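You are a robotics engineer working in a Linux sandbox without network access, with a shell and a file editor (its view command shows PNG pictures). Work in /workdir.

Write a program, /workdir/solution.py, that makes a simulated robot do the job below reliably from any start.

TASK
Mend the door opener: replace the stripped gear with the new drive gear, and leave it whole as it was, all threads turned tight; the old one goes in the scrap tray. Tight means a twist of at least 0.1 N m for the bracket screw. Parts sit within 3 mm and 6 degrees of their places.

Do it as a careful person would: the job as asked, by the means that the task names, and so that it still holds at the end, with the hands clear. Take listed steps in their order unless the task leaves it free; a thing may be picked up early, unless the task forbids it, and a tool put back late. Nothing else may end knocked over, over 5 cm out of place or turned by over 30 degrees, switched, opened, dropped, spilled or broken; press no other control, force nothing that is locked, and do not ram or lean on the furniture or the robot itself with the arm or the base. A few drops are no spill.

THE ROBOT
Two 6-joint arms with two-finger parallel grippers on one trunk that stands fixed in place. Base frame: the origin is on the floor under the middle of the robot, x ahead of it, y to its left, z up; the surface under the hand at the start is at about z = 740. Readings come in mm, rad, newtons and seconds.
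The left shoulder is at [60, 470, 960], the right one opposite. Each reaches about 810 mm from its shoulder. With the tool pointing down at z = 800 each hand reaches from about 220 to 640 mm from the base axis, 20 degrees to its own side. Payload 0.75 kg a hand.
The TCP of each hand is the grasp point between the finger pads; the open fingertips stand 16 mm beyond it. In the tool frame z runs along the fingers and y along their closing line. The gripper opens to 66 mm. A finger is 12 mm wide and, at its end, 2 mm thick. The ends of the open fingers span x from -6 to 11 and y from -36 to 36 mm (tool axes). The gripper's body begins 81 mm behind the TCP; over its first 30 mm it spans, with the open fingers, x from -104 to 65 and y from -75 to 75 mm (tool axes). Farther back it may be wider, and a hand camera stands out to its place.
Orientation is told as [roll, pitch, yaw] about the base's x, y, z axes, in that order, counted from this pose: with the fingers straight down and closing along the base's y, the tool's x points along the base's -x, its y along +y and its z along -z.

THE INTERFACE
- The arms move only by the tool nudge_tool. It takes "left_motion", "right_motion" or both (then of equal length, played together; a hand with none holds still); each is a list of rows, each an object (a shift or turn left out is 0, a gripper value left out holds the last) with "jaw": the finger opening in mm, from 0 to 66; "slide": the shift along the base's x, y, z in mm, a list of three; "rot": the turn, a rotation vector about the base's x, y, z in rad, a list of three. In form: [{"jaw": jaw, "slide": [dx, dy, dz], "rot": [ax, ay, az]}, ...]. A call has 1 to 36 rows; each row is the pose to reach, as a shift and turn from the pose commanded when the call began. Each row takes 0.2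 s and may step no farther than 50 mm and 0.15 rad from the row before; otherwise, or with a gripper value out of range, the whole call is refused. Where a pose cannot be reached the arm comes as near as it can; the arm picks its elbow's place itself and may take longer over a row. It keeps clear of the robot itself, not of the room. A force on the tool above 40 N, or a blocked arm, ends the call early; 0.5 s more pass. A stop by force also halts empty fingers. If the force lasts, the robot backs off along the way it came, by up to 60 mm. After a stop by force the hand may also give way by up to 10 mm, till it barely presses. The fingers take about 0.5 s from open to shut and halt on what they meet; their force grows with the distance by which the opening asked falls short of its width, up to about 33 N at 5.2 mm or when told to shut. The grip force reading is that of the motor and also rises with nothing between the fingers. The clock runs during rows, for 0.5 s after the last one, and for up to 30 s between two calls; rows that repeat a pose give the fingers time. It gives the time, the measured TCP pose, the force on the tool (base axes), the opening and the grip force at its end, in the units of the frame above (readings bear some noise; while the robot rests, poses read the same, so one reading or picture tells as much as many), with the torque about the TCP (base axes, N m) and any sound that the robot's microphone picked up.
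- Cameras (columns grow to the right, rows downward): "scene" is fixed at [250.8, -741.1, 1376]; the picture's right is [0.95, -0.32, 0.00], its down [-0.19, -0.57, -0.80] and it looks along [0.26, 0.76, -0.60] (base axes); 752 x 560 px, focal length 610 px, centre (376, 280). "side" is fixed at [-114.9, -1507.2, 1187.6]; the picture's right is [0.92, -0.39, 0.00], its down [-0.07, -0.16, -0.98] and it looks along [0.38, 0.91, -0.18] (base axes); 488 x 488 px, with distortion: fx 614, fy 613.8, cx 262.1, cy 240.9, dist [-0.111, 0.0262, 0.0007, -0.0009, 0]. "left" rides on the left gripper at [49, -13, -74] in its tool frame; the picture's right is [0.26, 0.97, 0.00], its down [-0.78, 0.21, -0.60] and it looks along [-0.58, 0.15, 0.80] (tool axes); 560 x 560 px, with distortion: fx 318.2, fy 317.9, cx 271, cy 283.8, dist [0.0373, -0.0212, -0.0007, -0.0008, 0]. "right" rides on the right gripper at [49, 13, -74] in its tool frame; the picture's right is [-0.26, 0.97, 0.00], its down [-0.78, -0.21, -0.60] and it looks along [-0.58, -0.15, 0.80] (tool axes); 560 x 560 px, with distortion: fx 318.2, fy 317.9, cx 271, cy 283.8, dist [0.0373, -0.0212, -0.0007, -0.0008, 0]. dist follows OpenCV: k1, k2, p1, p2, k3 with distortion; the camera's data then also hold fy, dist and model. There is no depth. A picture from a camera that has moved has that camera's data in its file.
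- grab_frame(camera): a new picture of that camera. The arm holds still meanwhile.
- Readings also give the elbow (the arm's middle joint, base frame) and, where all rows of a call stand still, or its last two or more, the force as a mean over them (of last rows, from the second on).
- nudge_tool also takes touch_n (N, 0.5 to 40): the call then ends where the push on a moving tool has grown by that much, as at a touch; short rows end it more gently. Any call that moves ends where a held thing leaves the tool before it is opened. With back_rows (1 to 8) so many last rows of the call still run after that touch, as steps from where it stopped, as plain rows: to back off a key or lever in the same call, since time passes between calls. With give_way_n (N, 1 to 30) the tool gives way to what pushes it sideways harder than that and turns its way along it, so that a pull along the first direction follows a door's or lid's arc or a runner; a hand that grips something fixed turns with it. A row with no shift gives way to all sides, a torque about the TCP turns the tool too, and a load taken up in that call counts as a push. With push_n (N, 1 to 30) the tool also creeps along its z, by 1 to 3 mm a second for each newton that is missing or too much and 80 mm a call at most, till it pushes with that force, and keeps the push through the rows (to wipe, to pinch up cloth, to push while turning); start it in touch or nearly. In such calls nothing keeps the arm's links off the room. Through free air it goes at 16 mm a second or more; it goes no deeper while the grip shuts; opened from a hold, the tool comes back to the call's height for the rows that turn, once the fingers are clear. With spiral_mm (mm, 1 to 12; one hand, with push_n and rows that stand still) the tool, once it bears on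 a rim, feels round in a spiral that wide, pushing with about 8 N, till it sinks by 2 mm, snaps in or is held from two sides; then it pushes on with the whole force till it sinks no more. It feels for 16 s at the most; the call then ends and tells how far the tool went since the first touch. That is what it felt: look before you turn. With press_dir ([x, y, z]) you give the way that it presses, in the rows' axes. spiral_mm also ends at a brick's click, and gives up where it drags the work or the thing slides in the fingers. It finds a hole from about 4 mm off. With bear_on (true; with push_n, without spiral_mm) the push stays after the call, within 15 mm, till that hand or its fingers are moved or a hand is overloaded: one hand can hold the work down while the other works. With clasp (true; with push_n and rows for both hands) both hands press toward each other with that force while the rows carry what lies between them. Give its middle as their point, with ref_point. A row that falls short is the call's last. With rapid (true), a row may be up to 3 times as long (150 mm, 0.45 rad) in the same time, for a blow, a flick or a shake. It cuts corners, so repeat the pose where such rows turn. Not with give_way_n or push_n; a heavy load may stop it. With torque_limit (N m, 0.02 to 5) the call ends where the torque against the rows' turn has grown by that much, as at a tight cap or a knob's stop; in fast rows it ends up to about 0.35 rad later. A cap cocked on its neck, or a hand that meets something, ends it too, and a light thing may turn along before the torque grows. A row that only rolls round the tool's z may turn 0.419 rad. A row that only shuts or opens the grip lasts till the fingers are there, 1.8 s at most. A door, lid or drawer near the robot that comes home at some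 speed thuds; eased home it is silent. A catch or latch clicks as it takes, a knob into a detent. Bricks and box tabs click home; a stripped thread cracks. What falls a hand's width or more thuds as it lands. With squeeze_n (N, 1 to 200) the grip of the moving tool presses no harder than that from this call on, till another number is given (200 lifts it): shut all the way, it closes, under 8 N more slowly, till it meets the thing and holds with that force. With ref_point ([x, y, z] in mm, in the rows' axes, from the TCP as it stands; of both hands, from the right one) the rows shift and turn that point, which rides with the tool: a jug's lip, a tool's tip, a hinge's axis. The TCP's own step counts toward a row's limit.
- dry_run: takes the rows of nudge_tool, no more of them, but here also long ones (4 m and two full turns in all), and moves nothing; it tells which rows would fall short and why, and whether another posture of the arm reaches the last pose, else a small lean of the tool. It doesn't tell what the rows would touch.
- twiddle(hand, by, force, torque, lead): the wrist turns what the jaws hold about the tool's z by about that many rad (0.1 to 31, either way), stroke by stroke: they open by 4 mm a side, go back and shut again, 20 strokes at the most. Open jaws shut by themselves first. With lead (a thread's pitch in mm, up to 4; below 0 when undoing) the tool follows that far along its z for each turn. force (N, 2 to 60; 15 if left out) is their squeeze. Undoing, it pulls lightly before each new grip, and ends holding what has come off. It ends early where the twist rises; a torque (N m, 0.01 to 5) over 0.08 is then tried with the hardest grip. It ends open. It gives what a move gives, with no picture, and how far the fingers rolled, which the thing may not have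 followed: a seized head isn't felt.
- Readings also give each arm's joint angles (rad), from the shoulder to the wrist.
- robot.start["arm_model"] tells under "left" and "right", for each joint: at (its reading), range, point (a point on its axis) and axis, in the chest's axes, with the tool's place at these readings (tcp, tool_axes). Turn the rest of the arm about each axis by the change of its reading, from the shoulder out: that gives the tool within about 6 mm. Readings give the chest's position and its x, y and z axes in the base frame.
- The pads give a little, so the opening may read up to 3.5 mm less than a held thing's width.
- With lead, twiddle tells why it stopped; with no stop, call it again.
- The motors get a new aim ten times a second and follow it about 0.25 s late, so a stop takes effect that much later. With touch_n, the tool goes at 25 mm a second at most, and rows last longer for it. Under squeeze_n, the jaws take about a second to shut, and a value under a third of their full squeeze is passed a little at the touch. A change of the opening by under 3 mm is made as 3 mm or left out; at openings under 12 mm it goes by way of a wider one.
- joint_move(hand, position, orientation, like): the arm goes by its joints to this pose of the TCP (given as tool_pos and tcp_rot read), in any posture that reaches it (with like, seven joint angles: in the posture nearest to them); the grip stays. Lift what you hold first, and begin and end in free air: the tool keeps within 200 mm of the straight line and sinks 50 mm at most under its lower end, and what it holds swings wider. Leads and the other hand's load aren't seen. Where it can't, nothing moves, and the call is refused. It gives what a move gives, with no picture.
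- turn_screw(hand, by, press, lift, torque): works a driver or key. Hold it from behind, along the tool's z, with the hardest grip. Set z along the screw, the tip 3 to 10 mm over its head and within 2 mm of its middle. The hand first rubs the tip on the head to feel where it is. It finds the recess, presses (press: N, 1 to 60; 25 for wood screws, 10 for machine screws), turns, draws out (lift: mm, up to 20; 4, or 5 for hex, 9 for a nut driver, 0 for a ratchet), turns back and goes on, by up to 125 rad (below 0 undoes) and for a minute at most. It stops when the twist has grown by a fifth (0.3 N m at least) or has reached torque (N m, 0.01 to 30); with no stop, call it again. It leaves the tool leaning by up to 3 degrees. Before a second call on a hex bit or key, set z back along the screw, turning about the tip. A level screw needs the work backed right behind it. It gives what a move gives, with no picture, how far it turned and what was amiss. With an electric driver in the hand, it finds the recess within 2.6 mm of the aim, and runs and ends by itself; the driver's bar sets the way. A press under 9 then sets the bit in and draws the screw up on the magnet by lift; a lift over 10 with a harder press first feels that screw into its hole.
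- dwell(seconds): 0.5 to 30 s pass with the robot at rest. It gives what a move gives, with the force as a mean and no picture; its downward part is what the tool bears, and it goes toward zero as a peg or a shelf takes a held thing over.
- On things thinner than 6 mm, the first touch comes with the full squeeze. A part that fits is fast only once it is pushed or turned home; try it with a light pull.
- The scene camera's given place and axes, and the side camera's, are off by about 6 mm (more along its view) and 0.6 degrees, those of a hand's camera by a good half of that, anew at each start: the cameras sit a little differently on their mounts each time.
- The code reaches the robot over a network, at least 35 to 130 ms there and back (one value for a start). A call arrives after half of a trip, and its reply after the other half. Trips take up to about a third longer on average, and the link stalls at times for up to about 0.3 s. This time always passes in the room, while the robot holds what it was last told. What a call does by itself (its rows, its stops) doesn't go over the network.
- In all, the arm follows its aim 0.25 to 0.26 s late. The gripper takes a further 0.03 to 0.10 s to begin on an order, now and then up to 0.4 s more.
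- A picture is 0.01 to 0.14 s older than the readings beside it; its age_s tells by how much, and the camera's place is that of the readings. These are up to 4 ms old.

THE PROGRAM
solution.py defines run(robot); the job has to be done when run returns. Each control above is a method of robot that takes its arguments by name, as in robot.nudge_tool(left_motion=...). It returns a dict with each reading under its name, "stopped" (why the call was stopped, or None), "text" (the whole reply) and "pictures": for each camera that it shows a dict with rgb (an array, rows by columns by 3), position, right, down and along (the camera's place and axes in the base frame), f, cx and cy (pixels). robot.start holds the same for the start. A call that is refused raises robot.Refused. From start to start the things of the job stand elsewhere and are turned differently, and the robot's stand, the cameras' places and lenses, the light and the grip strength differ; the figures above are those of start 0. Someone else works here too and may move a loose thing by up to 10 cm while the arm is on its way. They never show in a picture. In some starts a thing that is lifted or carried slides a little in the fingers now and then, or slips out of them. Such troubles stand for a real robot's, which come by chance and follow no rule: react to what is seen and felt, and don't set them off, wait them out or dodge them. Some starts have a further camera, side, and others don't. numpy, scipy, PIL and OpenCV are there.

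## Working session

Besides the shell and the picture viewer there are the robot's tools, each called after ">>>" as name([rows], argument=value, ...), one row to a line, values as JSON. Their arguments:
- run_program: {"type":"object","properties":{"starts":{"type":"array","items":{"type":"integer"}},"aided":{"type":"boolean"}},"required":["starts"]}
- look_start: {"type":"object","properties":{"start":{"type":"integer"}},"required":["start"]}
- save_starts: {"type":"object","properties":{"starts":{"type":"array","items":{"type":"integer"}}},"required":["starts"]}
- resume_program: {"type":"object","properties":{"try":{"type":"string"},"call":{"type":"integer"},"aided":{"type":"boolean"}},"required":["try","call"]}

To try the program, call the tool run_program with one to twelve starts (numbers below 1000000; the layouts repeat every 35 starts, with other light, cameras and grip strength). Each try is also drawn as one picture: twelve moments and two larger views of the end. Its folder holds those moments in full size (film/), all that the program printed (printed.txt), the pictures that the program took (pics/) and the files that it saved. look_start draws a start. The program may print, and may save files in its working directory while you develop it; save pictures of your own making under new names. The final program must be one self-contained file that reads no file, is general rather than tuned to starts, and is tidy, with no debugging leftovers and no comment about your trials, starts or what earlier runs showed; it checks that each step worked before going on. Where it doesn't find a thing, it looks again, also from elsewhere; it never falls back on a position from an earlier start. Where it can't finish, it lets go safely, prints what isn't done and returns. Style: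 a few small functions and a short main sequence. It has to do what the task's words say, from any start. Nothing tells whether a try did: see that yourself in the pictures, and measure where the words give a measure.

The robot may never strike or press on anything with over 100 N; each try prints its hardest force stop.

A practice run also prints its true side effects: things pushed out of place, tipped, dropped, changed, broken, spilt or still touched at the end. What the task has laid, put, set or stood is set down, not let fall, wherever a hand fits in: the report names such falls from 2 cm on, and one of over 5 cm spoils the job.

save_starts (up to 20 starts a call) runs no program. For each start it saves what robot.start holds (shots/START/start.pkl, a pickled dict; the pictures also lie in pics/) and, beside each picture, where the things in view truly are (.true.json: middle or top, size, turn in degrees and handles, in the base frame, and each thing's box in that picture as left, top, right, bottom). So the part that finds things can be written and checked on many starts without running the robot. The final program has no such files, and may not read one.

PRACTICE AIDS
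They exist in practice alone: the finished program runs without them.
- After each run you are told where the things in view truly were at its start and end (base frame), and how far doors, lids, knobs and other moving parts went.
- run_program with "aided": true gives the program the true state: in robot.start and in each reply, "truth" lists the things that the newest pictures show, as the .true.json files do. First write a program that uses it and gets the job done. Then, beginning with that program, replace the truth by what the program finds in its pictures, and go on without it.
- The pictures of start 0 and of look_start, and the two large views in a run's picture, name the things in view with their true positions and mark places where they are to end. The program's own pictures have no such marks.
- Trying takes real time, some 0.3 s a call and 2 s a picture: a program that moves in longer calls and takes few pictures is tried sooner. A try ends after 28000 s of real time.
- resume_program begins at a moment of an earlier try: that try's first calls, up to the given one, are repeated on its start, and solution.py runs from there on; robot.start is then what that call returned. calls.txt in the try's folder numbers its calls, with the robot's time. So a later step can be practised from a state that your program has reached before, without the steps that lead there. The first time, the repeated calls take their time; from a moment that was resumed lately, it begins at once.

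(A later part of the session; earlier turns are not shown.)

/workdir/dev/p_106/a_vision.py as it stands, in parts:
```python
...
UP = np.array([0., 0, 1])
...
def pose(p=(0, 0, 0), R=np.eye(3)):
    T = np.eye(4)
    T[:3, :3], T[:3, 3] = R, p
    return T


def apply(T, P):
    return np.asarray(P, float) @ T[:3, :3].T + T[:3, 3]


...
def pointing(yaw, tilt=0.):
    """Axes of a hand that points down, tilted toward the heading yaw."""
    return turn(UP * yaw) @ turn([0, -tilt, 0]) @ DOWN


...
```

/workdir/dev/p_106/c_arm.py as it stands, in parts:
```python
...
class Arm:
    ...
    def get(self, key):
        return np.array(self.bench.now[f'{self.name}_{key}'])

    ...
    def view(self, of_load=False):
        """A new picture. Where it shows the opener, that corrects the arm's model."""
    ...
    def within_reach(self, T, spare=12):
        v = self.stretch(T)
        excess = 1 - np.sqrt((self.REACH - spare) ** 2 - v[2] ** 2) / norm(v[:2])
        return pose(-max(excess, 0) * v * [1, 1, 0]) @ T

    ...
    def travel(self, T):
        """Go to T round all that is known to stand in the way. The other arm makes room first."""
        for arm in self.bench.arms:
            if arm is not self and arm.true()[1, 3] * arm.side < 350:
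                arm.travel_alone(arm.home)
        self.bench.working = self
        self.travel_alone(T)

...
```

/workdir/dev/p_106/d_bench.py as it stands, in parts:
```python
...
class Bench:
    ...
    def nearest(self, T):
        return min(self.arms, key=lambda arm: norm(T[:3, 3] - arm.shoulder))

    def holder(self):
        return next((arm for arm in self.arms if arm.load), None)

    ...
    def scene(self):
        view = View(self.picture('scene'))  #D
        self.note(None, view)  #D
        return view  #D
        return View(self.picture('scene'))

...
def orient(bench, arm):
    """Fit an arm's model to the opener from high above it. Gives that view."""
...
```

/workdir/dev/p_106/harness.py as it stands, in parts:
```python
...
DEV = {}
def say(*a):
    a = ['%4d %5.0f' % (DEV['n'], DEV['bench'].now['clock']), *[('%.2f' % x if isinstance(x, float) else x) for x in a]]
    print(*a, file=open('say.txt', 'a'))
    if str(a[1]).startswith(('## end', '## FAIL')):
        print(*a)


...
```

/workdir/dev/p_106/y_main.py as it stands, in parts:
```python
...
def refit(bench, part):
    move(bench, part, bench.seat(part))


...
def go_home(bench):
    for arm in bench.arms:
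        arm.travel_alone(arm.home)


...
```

View /workdir/dev/a.png

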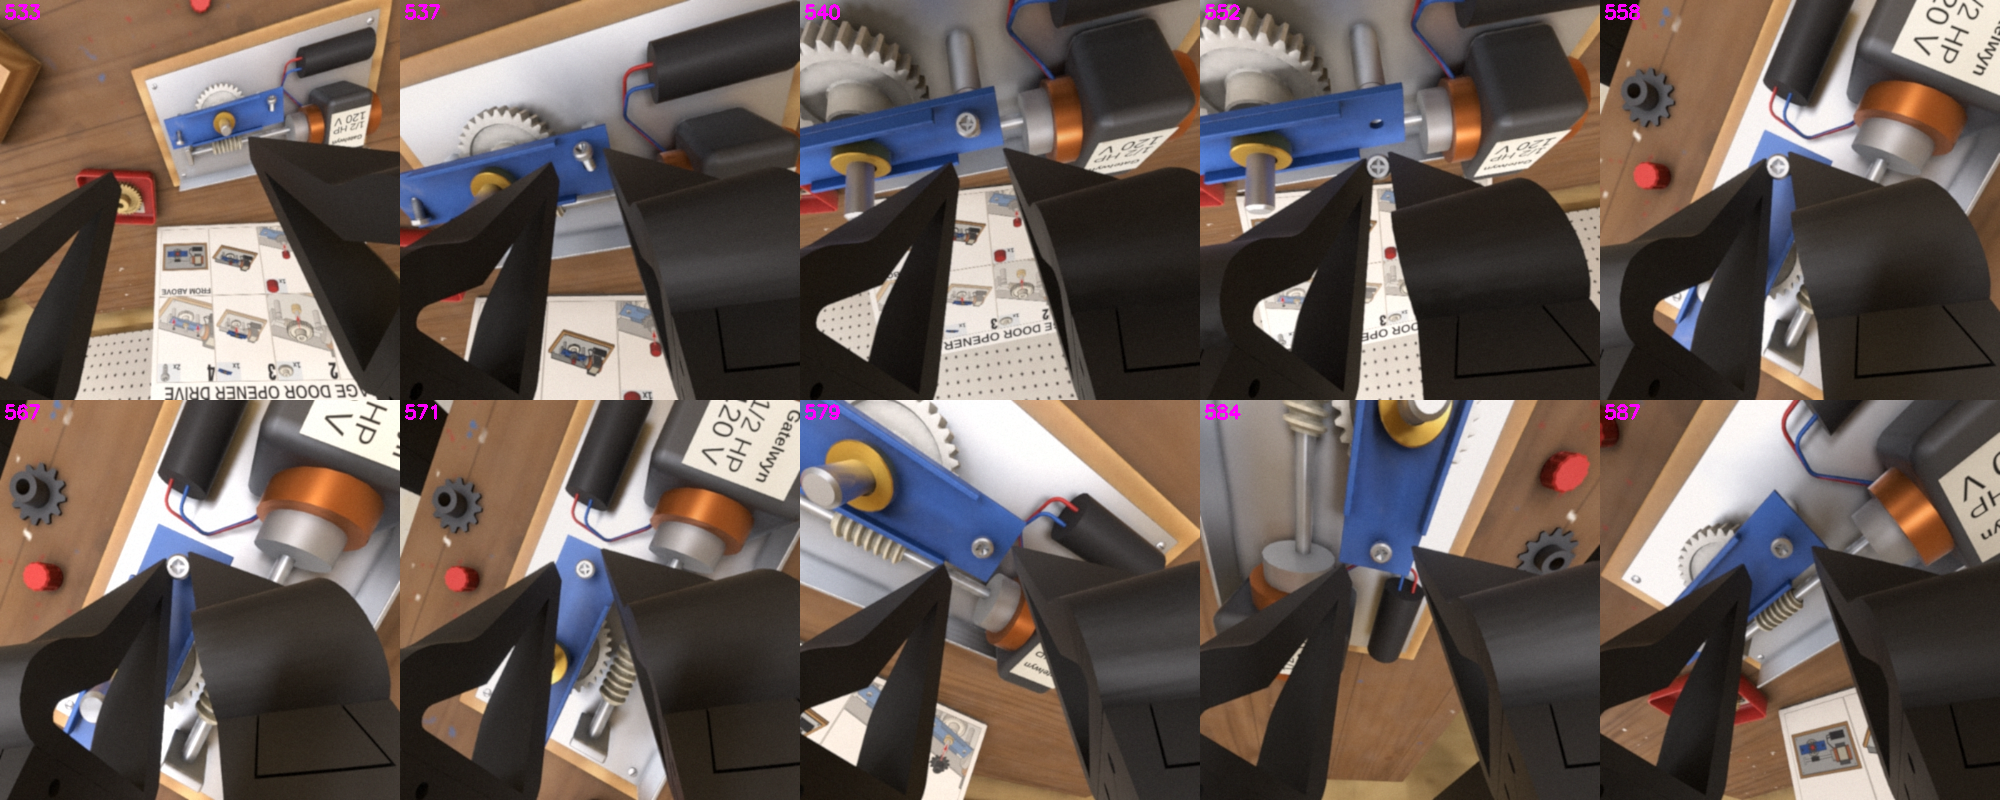

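```bash
cd /workdir/dev; cat > x_scatter.py <<'E'
def refit_bracket(bench):
    refit(bench, bench.bracket)


plain_attempt = attempt


def attempt(bench, action, *arguments):
    try:
        plain_attempt(bench, action, *arguments)
    except Failed as trouble:
        say('GAVE UP', trouble)
        if action is not refit_bracket:
            raise


def extra(bench):
    seen = {}
    def collect():
        for t in DEV.get('truth', []):
            if t['name'] in ('bracket screw', 'bearing bracket'):
                seen[t['name'][8:], *t['centre']] = t.get('tilt'), t.get('yaw')
    go_home(bench); bench.scene(); collect()
    if not bench.holder():
        arm = bench.nearest(bench.opener.T)
        orient(bench, arm); collect()
        for p in ((-110, -130), (-110, 0), (-110, 130), (30, 100), (30, -60)):
            arm.travel(arm.within_reach(pose(apply(bench.opener.T, (*p, 190)), pointing(0, -.15))))
            arm.view(); collect()
    say('SEEN', seen)
E
python3 mp.py last=9 x=x_scatter drop=8,8,60,1,0
```

```text
(no output)
```

>>> run_program(starts=[200,201,202,203,204,205,206,207,208,209,210,211], aided=true)

```text
start 200: the program ran to its end; ended at 916 s after 556 calls; force stops 6, the hardest at 53 N; side effects: none; picture: runs/114_start200/film.png
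truly, at the start (base frame, mm): new drive gear middle [492.0, 149.0, 755.0], turned -155.0 degrees; bearing bracket middle [350.0, -90.0, 818.0], turned -90.0 degrees; chain sprocket middle [350.0, -90.0, 833.0], turned -90.0 degrees; bracket screw middle [350.0, -32.0, 811.0], turned -90.0 degrees; bracket screw middle [350.0, -148.0, 811.0], turned -90.0 degrees; shaft cap middle [350.0, -90.0, 851.0], turned -90.0 degrees; stripped gear middle [350.0, -90.0, 789.0], turned -90.0 degrees; scrap tray inside top [498.0, -344.0, 744.0], turned 18.0 degrees; cross screwdriver middle [307.0, -377.0, 848.0], turned -129.0 degrees; screw block middle [326.0, -316.0, 775.0], turned -111.0 degrees; scrap tray middle [498.0, -344.0, 754.0], turned -72.0 degrees; leaflet middle [705.0, -1.0, 873.0], turned -79.0 degrees
truly, at the end (base frame, mm): new drive gear middle [350.0, -90.0, 789.0], turned -120.0 degrees; bearing bracket middle [347.0, -418.0, 746.0], turned -130.0 degrees; chain sprocket middle [387.0, -455.0, 748.0], turned -138.0 degrees; bracket screw middle [379.0, -371.0, 747.0], turned -136.0 degrees; bracket screw middle [277.0, -426.0, 744.0], turned -46.0 degrees; shaft cap middle [276.0, -232.0, 748.0], turned -155.0 degrees; stripped gear middle [499.0, -341.0, 759.0], turned -166.0 degrees; scrap tray inside top [498.0, -344.0, 744.0], turned 18.0 degrees; screw block middle [325.0, -316.0, 775.0], turned -110.0 degrees; cross screwdriver middle [306.0, -378.0, 848.0], turned -132.0 degrees; scrap tray middle [498.0, -344.0, 754.0], turned -72.0 degrees; leaflet middle [705.0, -1.0, 873.0], turned -79.0 degrees
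Trying again: the right arm was stopped on its way.
Trying again: the right arm was stopped on its way.
Trying again: the right arm was stopped on its way.
Trying again: the right arm was stopped on its way.
Trying again: the right arm was stopped on its way.
Trying again: the right arm was stopped on its way.
 532   878 ## end 9 cpu 30.19

start 201: the program ran to its end; ended at 1293 s after 713 calls; force stops 20, the hardest at 53 N; side effects: none; picture: runs/114_start201/film.png
truly, at the start (base frame, mm): new drive gear middle [585.0, 292.0, 755.0], turned 28.0 degrees; bearing bracket middle [450.0, 10.0, 818.0], turned -90.0 degrees; chain sprocket middle [450.0, 10.0, 833.0], turned -90.0 degrees; bracket screw middle [450.0, 68.0, 811.0], turned -90.0 degrees; bracket screw middle [450.0, -48.0, 811.0], turned -90.0 degrees; shaft cap middle [450.0, 10.0, 851.0], turned -90.0 degrees; stripped gear middle [450.0, 10.0, 789.0], turned -90.0 degrees; scrap tray inside top [578.0, -189.0, 744.0], turned -7.0 degrees; cross screwdriver middle [398.0, -365.0, 848.0], turned -110.0 degrees; screw block middle [397.0, -301.0, 775.0], turned -92.0 degrees; scrap tray middle [578.0, -189.0, 754.0], turned -97.0 degrees; leaflet middle [798.0, 72.0, 873.0], turned -101.0 degrees
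truly, at the end (base frame, mm): new drive gear middle [451.0, 10.0, 789.0], turned -61.0 degrees; bearing bracket middle [385.0, -21.0, 765.0], turned -79.0 degrees; chain sprocket middle [314.0, -71.0, 748.0], turned -102.0 degrees; bracket screw middle [373.0, 36.0, 758.0], turned -93.0 degrees; bracket screw middle [358.0, -95.0, 744.0], turned 119.0 degrees; shaft cap middle [352.0, 21.0, 749.0], turned -97.0 degrees; stripped gear middle [582.0, -193.0, 759.0], turned -108.0 degrees; scrap tray inside top [578.0, -189.0, 744.0], turned -7.0 degrees; cross screwdriver middle [398.0, -365.0, 848.0], turned -110.0 degrees; screw block middle [397.0, -301.0, 775.0], turned -92.0 degrees; scrap tray middle [578.0, -189.0, 754.0], turned -97.0 degrees; leaflet middle [798.0, 72.0, 873.0], turned -101.0 degrees
Trying again: the left arm was stopped on its way.
Trying again: the bracket does not come up.
Trying again: the bracket does not come up.
Trying again: the bracket does not come up.
Trying again: the bracket does not come up.
Trying again: the bracket was not gripped well.
 690  1257 ## end 9 cpu 27.98

start 202: the program ran to its end; ended at 1130 s after 687 calls; force stops 20, the hardest at 60 N; side effects: opn sprocket is still touched; picture: runs/114_start202/film.png
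truly, at the start (base frame, mm): new drive gear middle [517.0, -20.0, 755.0], turned 92.0 degrees; bearing bracket middle [350.0, -40.0, 818.0], turned -90.0 degrees; chain sprocket middle [350.0, -40.0, 833.0], turned -90.0 degrees; bracket screw middle [350.0, 18.0, 811.0], turned -90.0 degrees; bracket screw middle [350.0, -98.0, 811.0], turned -90.0 degrees; shaft cap middle [350.0, -40.0, 851.0], turned -90.0 degrees; stripped gear middle [350.0, -40.0, 789.0], turned -90.0 degrees; scrap tray inside top [491.0, -242.0, 744.0], turned 26.0 degrees; cross screwdriver middle [321.0, -385.0, 848.0], turned -118.0 degrees; screw block middle [329.0, -322.0, 775.0], turned -100.0 degrees; scrap tray middle [491.0, -242.0, 754.0], turned -64.0 degrees
truly, at the end (base frame, mm): new drive gear middle [350.0, -40.0, 789.0], turned 84.0 degrees; bearing bracket middle [299.0, -562.0, 746.0], turned 144.0 degrees; chain sprocket middle [373.0, -68.0, 912.0], turned -126.0 degrees; bracket screw middle [333.0, -608.0, 746.0], turned 142.0 degrees; shaft cap middle [338.0, -182.0, 748.0], turned -98.0 degrees; stripped gear middle [493.0, -239.0, 759.0], turned -139.0 degrees; scrap tray inside top [491.0, -242.0, 744.0], turned 26.0 degrees; scrap tray middle [491.0, -242.0, 754.0], turned -64.0 degrees; screw block middle [329.0, -322.0, 775.0], turned -100.0 degrees; cross screwdriver middle [321.0, -385.0, 848.0], turned -118.0 degrees; leaflet middle [721.0, 22.0, 873.0], turned -97.0 degrees
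Trying again: the right arm was stopped on its way.
Trying again: the bracket was not gripped well.
Trying again: the bracket has moved.
Trying again: the bracket was not gripped well.
Trying again: the bracket was not gripped well.
Trying again: the bracket was not gripped well.
 663  1093 ## end 9 cpu 34.23

start 203: the program ran to its end; ended at 940 s after 583 calls; force stops 0; side effects: none; picture: runs/114_start203/film.png
truly, at the start (base frame, mm): new drive gear middle [504.0, 326.0, 755.0], turned -130.0 degrees; bearing bracket middle [450.0, -40.0, 818.0], turned -90.0 degrees; chain sprocket middle [450.0, -40.0, 833.0], turned -90.0 degrees; bracket screw middle [450.0, 18.0, 811.0], turned -90.0 degrees; bracket screw middle [450.0, -98.0, 811.0], turned -90.0 degrees; shaft cap middle [450.0, -40.0, 851.0], turned -90.0 degrees; stripped gear middle [450.0, -40.0, 789.0], turned -90.0 degrees; scrap tray inside top [551.0, -258.0, 744.0], turned 15.0 degrees; cross screwdriver middle [424.0, -420.0, 848.0], turned -81.0 degrees; screw block middle [393.0, -365.0, 775.0], turned -63.0 degrees; scrap tray middle [551.0, -258.0, 754.0], turned -75.0 degrees
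truly, at the end (base frame, mm): new drive gear middle [450.0, -40.0, 789.0], turned -144.0 degrees; bearing bracket middle [450.0, -39.0, 818.0], turned -91.0 degrees; chain sprocket middle [306.0, 28.0, 748.0], turned -77.0 degrees; bracket screw middle [450.0, 18.0, 817.0], turned -140.0 degrees; bracket screw middle [450.0, -98.0, 817.0], turned -174.0 degrees; shaft cap middle [338.0, -40.0, 748.0], turned -82.0 degrees; stripped gear middle [554.0, -257.0, 759.0], turned -155.0 degrees; scrap tray inside top [551.0, -258.0, 744.0], turned 15.0 degrees; scrap tray middle [551.0, -258.0, 754.0], turned -75.0 degrees; screw block middle [393.0, -365.0, 775.0], turned -63.0 degrees; cross screwdriver middle [424.0, -420.0, 848.0], turned -81.0 degrees; leaflet middle [800.0, -28.0, 873.0], turned -103.0 degrees
Trying again: the right arm was stopped on its way.
 559   902 ## end 9 cpu 26.74

start 204: the program ran to its end; ended at 996 s after 598 calls; force stops 0; side effects: none; picture: runs/114_start204/film.png
truly, at the start (base frame, mm): new drive gear middle [683.0, 300.0, 755.0], turned 117.0 degrees; bearing bracket middle [400.0, 10.0, 818.0], turned -90.0 degrees; chain sprocket middle [400.0, 10.0, 833.0], turned -90.0 degrees; bracket screw middle [400.0, 68.0, 811.0], turned -90.0 degrees; bracket screw middle [400.0, -48.0, 811.0], turned -90.0 degrees; shaft cap middle [400.0, 10.0, 851.0], turned -90.0 degrees; stripped gear middle [400.0, 10.0, 789.0], turned -90.0 degrees; scrap tray inside top [473.0, -228.0, 744.0], turned -1.0 degrees; cross screwdriver middle [302.0, -296.0, 848.0], turned -108.0 degrees; screw block middle [300.0, -233.0, 775.0], turned -90.0 degrees; scrap tray middle [473.0, -228.0, 754.0], turned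 -91.0 degrees; leaflet middle [748.0, -110.0, 873.0], turned -81.0 degrees
truly, at the end (base frame, mm): new drive gear middle [400.0, 10.0, 790.0], turned 61.0 degrees; bearing bracket middle [426.0, 38.0, 799.0], turned -91.0 degrees; chain sprocket middle [238.0, 58.0, 748.0], turned -101.0 degrees; bracket screw middle [423.0, 109.0, 782.0], turned -27.0 degrees; bracket screw middle [480.0, -58.0, 763.0], turned 123.0 degrees; shaft cap middle [293.0, 24.0, 748.0], turned -99.0 degrees; stripped gear middle [474.0, -229.0, 759.0], turned -158.0 degrees; scrap tray inside top [473.0, -228.0, 744.0], turned -1.0 degrees; cross screwdriver middle [302.0, -296.0, 848.0], turned -108.0 degrees; screw block middle [300.0, -233.0, 775.0], turned -90.0 degrees; scrap tray middle [473.0, -228.0, 754.0], turned -91.0 degrees; leaflet middle [748.0, -110.0, 873.0], turned -81.0 degrees
Trying again: the left arm was stopped on its way.
Trying again: the bracket was not gripped well.
Trying again: the bracket was not gripped well.
Trying again: the bracket was not gripped well.
Trying again: the bracket was not gripped well.
Trying again: the bracket is not where it was.
 576   962 ## end 9 cpu 35.69

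start 205: the program ran to its end; ended at 835 s after 520 calls; force stops 0; side effects: none; picture: runs/114_start205/film.png
truly, at the start (base frame, mm): new drive gear middle [554.0, 169.0, 755.0], turned -107.0 degrees; bearing bracket middle [400.0, -40.0, 818.0], turned -90.0 degrees; chain sprocket middle [400.0, -40.0, 833.0], turned -90.0 degrees; bracket screw middle [400.0, 18.0, 811.0], turned -90.0 degrees; bracket screw middle [400.0, -98.0, 811.0], turned -90.0 degrees; shaft cap middle [400.0, -40.0, 851.0], turned -90.0 degrees; stripped gear middle [400.0, -40.0, 789.0], turned -90.0 degrees; scrap tray inside top [527.0, -282.0, 744.0], turned -5.0 degrees; cross screwdriver middle [383.0, -379.0, 848.0], turned -74.0 degrees; screw block middle [346.0, -329.0, 775.0], turned -56.0 degrees; scrap tray middle [527.0, -282.0, 754.0], turned -95.0 degrees
truly, at the end (base frame, mm): new drive gear middle [400.0, -40.0, 789.0], turned -69.0 degrees; bearing bracket middle [400.0, -39.0, 818.0], turned -90.0 degrees; chain sprocket middle [392.0, -198.0, 748.0], turned -104.0 degrees; bracket screw middle [400.0, 18.0, 817.0], turned -108.0 degrees; bracket screw middle [400.0, -98.0, 817.0], turned -116.0 degrees; shaft cap middle [282.0, -41.0, 748.0], turned -80.0 degrees; stripped gear middle [530.0, -285.0, 759.0], turned -159.0 degrees; scrap tray inside top [527.0, -282.0, 744.0], turned -5.0 degrees; scrap tray middle [527.0, -282.0, 754.0], turned -95.0 degrees; cross screwdriver middle [383.0, -380.0, 848.0], turned -74.0 degrees; screw block middle [346.0, -329.0, 775.0], turned -56.0 degrees; leaflet middle [763.0, 17.0, 873.0], turned -89.0 degrees
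Trying again: the scrap tray has moved.
Trying again: the right arm was stopped on its way.
 498   801 ## end 9 cpu 27.16

start 206: the program ran to its end; ended at 869 s after 522 calls; force stops 0; side effects: opn cap on the floor; picture: runs/114_start206/film.png
truly, at the start (base frame, mm): new drive gear middle [530.0, 378.0, 755.0], turned 179.0 degrees; bearing bracket middle [400.0, 10.0, 818.0], turned -90.0 degrees; chain sprocket middle [400.0, 10.0, 833.0], turned -90.0 degrees; bracket screw middle [400.0, 68.0, 811.0], turned -90.0 degrees; bracket screw middle [400.0, -48.0, 811.0], turned -90.0 degrees; shaft cap middle [400.0, 10.0, 851.0], turned -90.0 degrees; stripped gear middle [400.0, 10.0, 789.0], turned -90.0 degrees; scrap tray inside top [429.0, -247.0, 744.0], turned -2.0 degrees; cross screwdriver middle [320.0, -327.0, 848.0], turned -99.0 degrees; screw block middle [307.0, -265.0, 775.0], turned -81.0 degrees; scrap tray middle [429.0, -247.0, 754.0], turned -92.0 degrees
truly, at the end (base frame, mm): new drive gear middle [400.0, 10.0, 789.0], turned 99.0 degrees; bearing bracket middle [400.0, 10.0, 810.0], turned -89.0 degrees; chain sprocket middle [273.0, 147.0, 748.0], turned -94.0 degrees; bracket screw middle [229.0, 116.0, 744.0], turned 90.0 degrees; bracket screw middle [271.0, -12.0, 744.0], turned 148.0 degrees; shaft cap middle [-629.0, -230.0, 11.0], turned 13.0 degrees; stripped gear middle [430.0, -238.0, 759.0], turned -135.0 degrees; scrap tray inside top [429.0, -247.0, 744.0], turned -2.0 degrees; cross screwdriver middle [320.0, -327.0, 848.0], turned -99.0 degrees; screw block middle [307.0, -265.0, 775.0], turned -81.0 degrees; scrap tray middle [429.0, -247.0, 754.0], turned -92.0 degrees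; leaflet middle [784.0, 52.0, 873.0], turned -94.0 degrees
Trying again: the left arm was stopped on its way.
 500   836 ## end 9 cpu 28.28

start 207: the program ran to its end; ended at 933 s after 571 calls; force stops 0; side effects: none; picture: runs/114_start207/film.png
truly, at the start (base frame, mm): new drive gear middle [612.0, 176.0, 755.0], turned 76.0 degrees; bearing bracket middle [450.0, 60.0, 818.0], turned -90.0 degrees; chain sprocket middle [450.0, 60.0, 833.0], turned -90.0 degrees; bracket screw middle [450.0, 118.0, 811.0], turned -90.0 degrees; bracket screw middle [450.0, 2.0, 811.0], turned -90.0 degrees; shaft cap middle [450.0, 60.0, 851.0], turned -90.0 degrees; stripped gear middle [450.0, 60.0, 789.0], turned -90.0 degrees; scrap tray inside top [674.0, -151.0, 744.0], turned -35.0 degrees; cross screwdriver middle [349.0, -235.0, 848.0], turned -121.0 degrees; screw block middle [360.0, -173.0, 775.0], turned -103.0 degrees; scrap tray middle [674.0, -151.0, 754.0], turned -125.0 degrees
truly, at the end (base frame, mm): new drive gear middle [450.0, 60.0, 789.0], turned 38.0 degrees; bearing bracket middle [450.0, 59.0, 818.0], turned -90.0 degrees; chain sprocket middle [298.0, -10.0, 748.0], turned -102.0 degrees; bracket screw middle [450.0, 118.0, 817.0], turned -140.0 degrees; bracket screw middle [450.0, 2.0, 817.0], turned -87.0 degrees; shaft cap middle [334.0, 64.0, 748.0], turned -99.0 degrees; stripped gear middle [679.0, -144.0, 759.0], turned -116.0 degrees; scrap tray inside top [674.0, -151.0, 744.0], turned -35.0 degrees; cross screwdriver middle [349.0, -235.0, 848.0], turned -121.0 degrees; screw block middle [360.0, -173.0, 775.0], turned -103.0 degrees; scrap tray middle [674.0, -151.0, 754.0], turned -125.0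 degrees; leaflet middle [828.0, 179.0, 873.0], turned -83.0 degrees
Trying again: the bracket is not in the hand.
 548   897 ## end 9 cpu 26.64

start 208: the program ran to its end; ended at 881 s after 540 calls; force stops 0; side effects: none; picture: runs/114_start208/film.png
truly, at the start (base frame, mm): new drive gear middle [669.0, 333.0, 755.0], turned -54.0 degrees; bearing bracket middle [450.0, 60.0, 818.0], turned -90.0 degrees; chain sprocket middle [450.0, 60.0, 833.0], turned -90.0 degrees; bracket screw middle [450.0, 118.0, 811.0], turned -90.0 degrees; bracket screw middle [450.0, 2.0, 811.0], turned -90.0 degrees; shaft cap middle [450.0, 60.0, 851.0], turned -90.0 degrees; stripped gear middle [450.0, 60.0, 789.0], turned -90.0 degrees; scrap tray inside top [526.0, -141.0, 744.0], turned -33.0 degrees; cross screwdriver middle [385.0, -234.0, 848.0], turned -76.0 degrees; screw block middle [349.0, -182.0, 775.0], turned -58.0 degrees; scrap tray middle [526.0, -141.0, 754.0], turned -123.0 degrees
truly, at the end (base frame, mm): new drive gear middle [450.0, 61.0, 789.0], turned -91.0 degrees; bearing bracket middle [450.0, 59.0, 818.0], turned -90.0 degrees; chain sprocket middle [302.0, 1.0, 748.0], turned -100.0 degrees; bracket screw middle [450.0, 118.0, 817.0], turned -161.0 degrees; bracket screw middle [450.0, 2.0, 817.0], turned 157.0 degrees; shaft cap middle [337.0, 63.0, 748.0], turned -98.0 degrees; stripped gear middle [527.0, -136.0, 759.0], turned -87.0 degrees; scrap tray inside top [526.0, -141.0, 744.0], turned -33.0 degrees; cross screwdriver middle [385.0, -234.0, 848.0], turned -76.0 degrees; screw block middle [349.0, -182.0, 775.0], turned -58.0 degrees; scrap tray middle [526.0, -141.0, 754.0], turned -123.0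 degrees; leaflet middle [789.0, -17.0, 873.0], turned -89.0 degrees
Trying again: the left arm was stopped on its way.
 518   846 ## end 9 cpu 24.02

start 209: the program ran to its end; ended at 939 s after 559 calls; force stops 0; side effects: none; picture: runs/114_start209/film.png
truly, at the start (base frame, mm): new drive gear middle [514.0, 344.0, 755.0], turned -29.0 degrees; bearing bracket middle [450.0, 60.0, 818.0], turned -90.0 degrees; chain sprocket middle [450.0, 60.0, 833.0], turned -90.0 degrees; bracket screw middle [450.0, 118.0, 811.0], turned -90.0 degrees; bracket screw middle [450.0, 2.0, 811.0], turned -90.0 degrees; shaft cap middle [450.0, 60.0, 851.0], turned -90.0 degrees; stripped gear middle [450.0, 60.0, 789.0], turned -90.0 degrees; scrap tray inside top [582.0, -211.0, 744.0], turned -14.0 degrees; cross screwdriver middle [389.0, -311.0, 848.0], turned -80.0 degrees; screw block middle [357.0, -257.0, 775.0], turned -62.0 degrees; scrap tray middle [582.0, -211.0, 754.0], turned -104.0 degrees
truly, at the end (base frame, mm): new drive gear middle [450.0, 60.0, 789.0], turned -92.0 degrees; bearing bracket middle [451.0, 60.0, 818.0], turned 90.0 degrees; chain sprocket middle [310.0, -37.0, 748.0], turned -108.0 degrees; bracket screw middle [346.0, 123.0, 744.0], turned -102.0 degrees; bracket screw middle [421.0, 13.0, 763.0], turned -46.0 degrees; shaft cap middle [340.0, 55.0, 748.0], turned -99.0 degrees; stripped gear middle [588.0, -213.0, 759.0], turned -117.0 degrees; scrap tray inside top [582.0, -211.0, 744.0], turned -14.0 degrees; cross screwdriver middle [389.0, -311.0, 848.0], turned -80.0 degrees; screw block middle [357.0, -257.0, 775.0], turned -62.0 degrees; scrap tray middle [582.0, -211.0, 754.0], turned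 -104.0 degrees; leaflet middle [811.0, 152.0, 873.0], turned -84.0 degrees
Trying again: the bracket is not in the hand.
 537   903 ## end 9 cpu 26.94

start 210: the program ran to its end; ended at 832 s after 519 calls; force stops 0; side effects: none; picture: runs/114_start210/film.png
truly, at the start (base frame, mm): new drive gear middle [483.0, 324.0, 755.0], turned -6.0 degrees; bearing bracket middle [450.0, -40.0, 818.0], turned -90.0 degrees; chain sprocket middle [450.0, -40.0, 833.0], turned -90.0 degrees; bracket screw middle [450.0, -98.0, 811.0], turned -90.0 degrees; shaft cap middle [450.0, -40.0, 851.0], turned -90.0 degrees; stripped gear middle [450.0, -40.0, 789.0], turned -90.0 degrees; scrap tray inside top [547.0, -323.0, 744.0], turned 4.0 degrees; cross screwdriver middle [424.0, -339.0, 848.0], turned -96.0 degrees; screw block middle [408.0, -278.0, 775.0], turned -78.0 degrees; scrap tray middle [547.0, -323.0, 754.0], turned -86.0 degrees
truly, at the end (base frame, mm): new drive gear middle [450.0, -40.0, 789.0], turned -39.0 degrees; bearing bracket middle [450.0, -39.0, 818.0], turned -91.0 degrees; chain sprocket middle [296.0, 29.0, 748.0], turned -75.0 degrees; bracket screw middle [450.0, 18.0, 817.0], turned -104.0 degrees; bracket screw middle [453.0, -97.0, 819.0], turned -71.0 degrees; shaft cap middle [332.0, -43.0, 748.0], turned -81.0 degrees; stripped gear middle [549.0, -312.0, 759.0], turned -142.0 degrees; scrap tray inside top [547.0, -323.0, 744.0], turned 4.0 degrees; screw block middle [408.0, -278.0, 775.0], turned -78.0 degrees; cross screwdriver middle [424.0, -339.0, 848.0], turned -96.0 degrees; scrap tray middle [547.0, -323.0, 754.0], turned -86.0 degrees; leaflet middle [799.0, -71.0, 873.0], turned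 -79.0 degrees
Trying again: the bracket is not in the hand.
 496   797 ## end 9 cpu 23.79

start 211: the program ran to its end; ended at 858 s after 530 calls; force stops 0; side effects: none; picture: runs/114_start211/film.png
truly, at the start (base frame, mm): new drive gear middle [377.0, 179.0, 755.0], turned -69.0 degrees; bearing bracket middle [450.0, -90.0, 818.0], turned -90.0 degrees; chain sprocket middle [450.0, -90.0, 833.0], turned -90.0 degrees; bracket screw middle [450.0, -32.0, 811.0], turned -90.0 degrees; bracket screw middle [450.0, -148.0, 811.0], turned -90.0 degrees; shaft cap middle [450.0, -90.0, 851.0], turned -90.0 degrees; stripped gear middle [450.0, -90.0, 789.0], turned -90.0 degrees; scrap tray inside top [601.0, -303.0, 744.0], turned 0.0 degrees; cross screwdriver middle [458.0, -364.0, 848.0], turned -91.0 degrees; screw block middle [437.0, -304.0, 775.0], turned -73.0 degrees
truly, at the end (base frame, mm): new drive gear middle [450.0, -90.0, 789.0], turned -16.0 degrees; bearing bracket middle [450.0, -89.0, 818.0], turned -91.0 degrees; chain sprocket middle [302.0, 2.0, 748.0], turned -72.0 degrees; bracket screw middle [450.0, -32.0, 817.0], turned -97.0 degrees; bracket screw middle [450.0, -148.0, 817.0], turned -107.0 degrees; shaft cap middle [337.0, -83.0, 748.0], turned -80.0 degrees; stripped gear middle [603.0, -302.0, 759.0], turned -77.0 degrees; scrap tray inside top [601.0, -303.0, 744.0], turned 0.0 degrees; screw block middle [437.0, -304.0, 775.0], turned -73.0 degrees; cross screwdriver middle [458.0, -364.0, 848.0], turned -91.0 degrees; scrap tray middle [601.0, -303.0, 754.0], turned -90.0 degrees; leaflet middle [817.0, -170.0, 873.0], turned -82.0 degrees
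Trying again: the bracket is not in the hand.
 508   824 ## end 9 cpu 29.67
```

```bash
cd /workdir; cp dev/final_106.py solution.py; cd dev; ls; wc -l p/*.py final_106.py
```

```text
a.png
b.png
ba0.py
ba1.py
core.py
core_old.py
dr.sh
e1.py
e10.py
e11.py
e12.py
e13.py
e14.py
e15.py
e16.py
e17.py
e18.py
e19.py
e2.py
e20.py
e21.py
e22.py
e3.py
e30.py
e31.py
e32.py
e4.py
e40.py
e41.py
e42.py
e5.py
e6.py
e7.py
e8.py
e9.py
ed.py
f0.py
f1.py
f2.py
final_058.py
final_096.py
final_099.py
final_103.py
final_106.py
fits.pkl
fs.py
g1.py
g10.py
g11.py
g12.py
g13.py
g14.py
g15.py
g16.py
g17.py
g18.py
g19.py
g2.py
g20.py
g21.py
g22.py
g23.py
g24.py
g25.py
g26.py
g27.py
g28.py
g3.py
g4.py
g5.py
g6.py
g7.py
g8.py
g9.py
h1.py
h10.py
h2.py
h3.py
h4.py
h5.py
h6.py
h7.py
h8.py
h9.py
harness.py
hist.py
hov.pkl
i1.py
i2.py
i3.py
i4.py
i5.py
i6.py
i7.py
j1.py
j2.py
j3.py
j4.py
j5.py
j6.py
j7.py
j8.py
j9.py
k1.py
k2.py
kin.py
la.py
land.npy
last.py
lg.py
lint.py
loc.npy
m1.py
m2.py
m3.py
m4.py
m5.py
m6.py
m7.py
mk.py
mp.py
nt.py
p
p_050
p_052
p_057
p_061
p_068
p_078
p_080
p_081
p_083
p_087
p_092
p_093
p_095
p_096
p_099
p_103
p_106
plot.py
pp.py
q1.py
q10.py
q11.py
q12.py
q2.py
q3.py
q4.py
q5.py
q6.py
q7.py
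q8.py
q9.py
r1.pkl
r1.py
r2.py
r3.py
r4.py
r5.py
r6.pkl
r6.py
r7.py
r8.pkl
r8.py
r9.py
s1.png
s2.png
s3.png
sid.py
sl.py
sm.py
sw.py
t1.py
t2.py
t3.py
t4.py
t5.py
t6.py
t7.py
t8.py
t9.py
tl.sh
tool.py
tr.py
u1.py
u2.py
u3.py
util.py
v2.py
v3.py
vis.py
vw.py
x.py
x1.py
x2.py
x20.py
x21.py
x30.py
x31.py
x32.py
x_all.py
x_fall.py
x_ins.py
x_look.py
x_out.py
x_replay.py
x_scatter.py
x_stand.py
x_sw.py
xg.py
xj.py
xlib.py
xs.py
   319 p/a_vision.py
   107 p/b_things.py
   363 p/c_arm.py
   159 p/d_bench.py
    88 p/e_move.py
   195 p/f_carry.py
    87 p/g_screws.py
   200 p/h_driver.py
   116 p/harness.py
    93 p/y_main.py
    10 p/z_run.py
  1595 final_106.py
  3332 total
```

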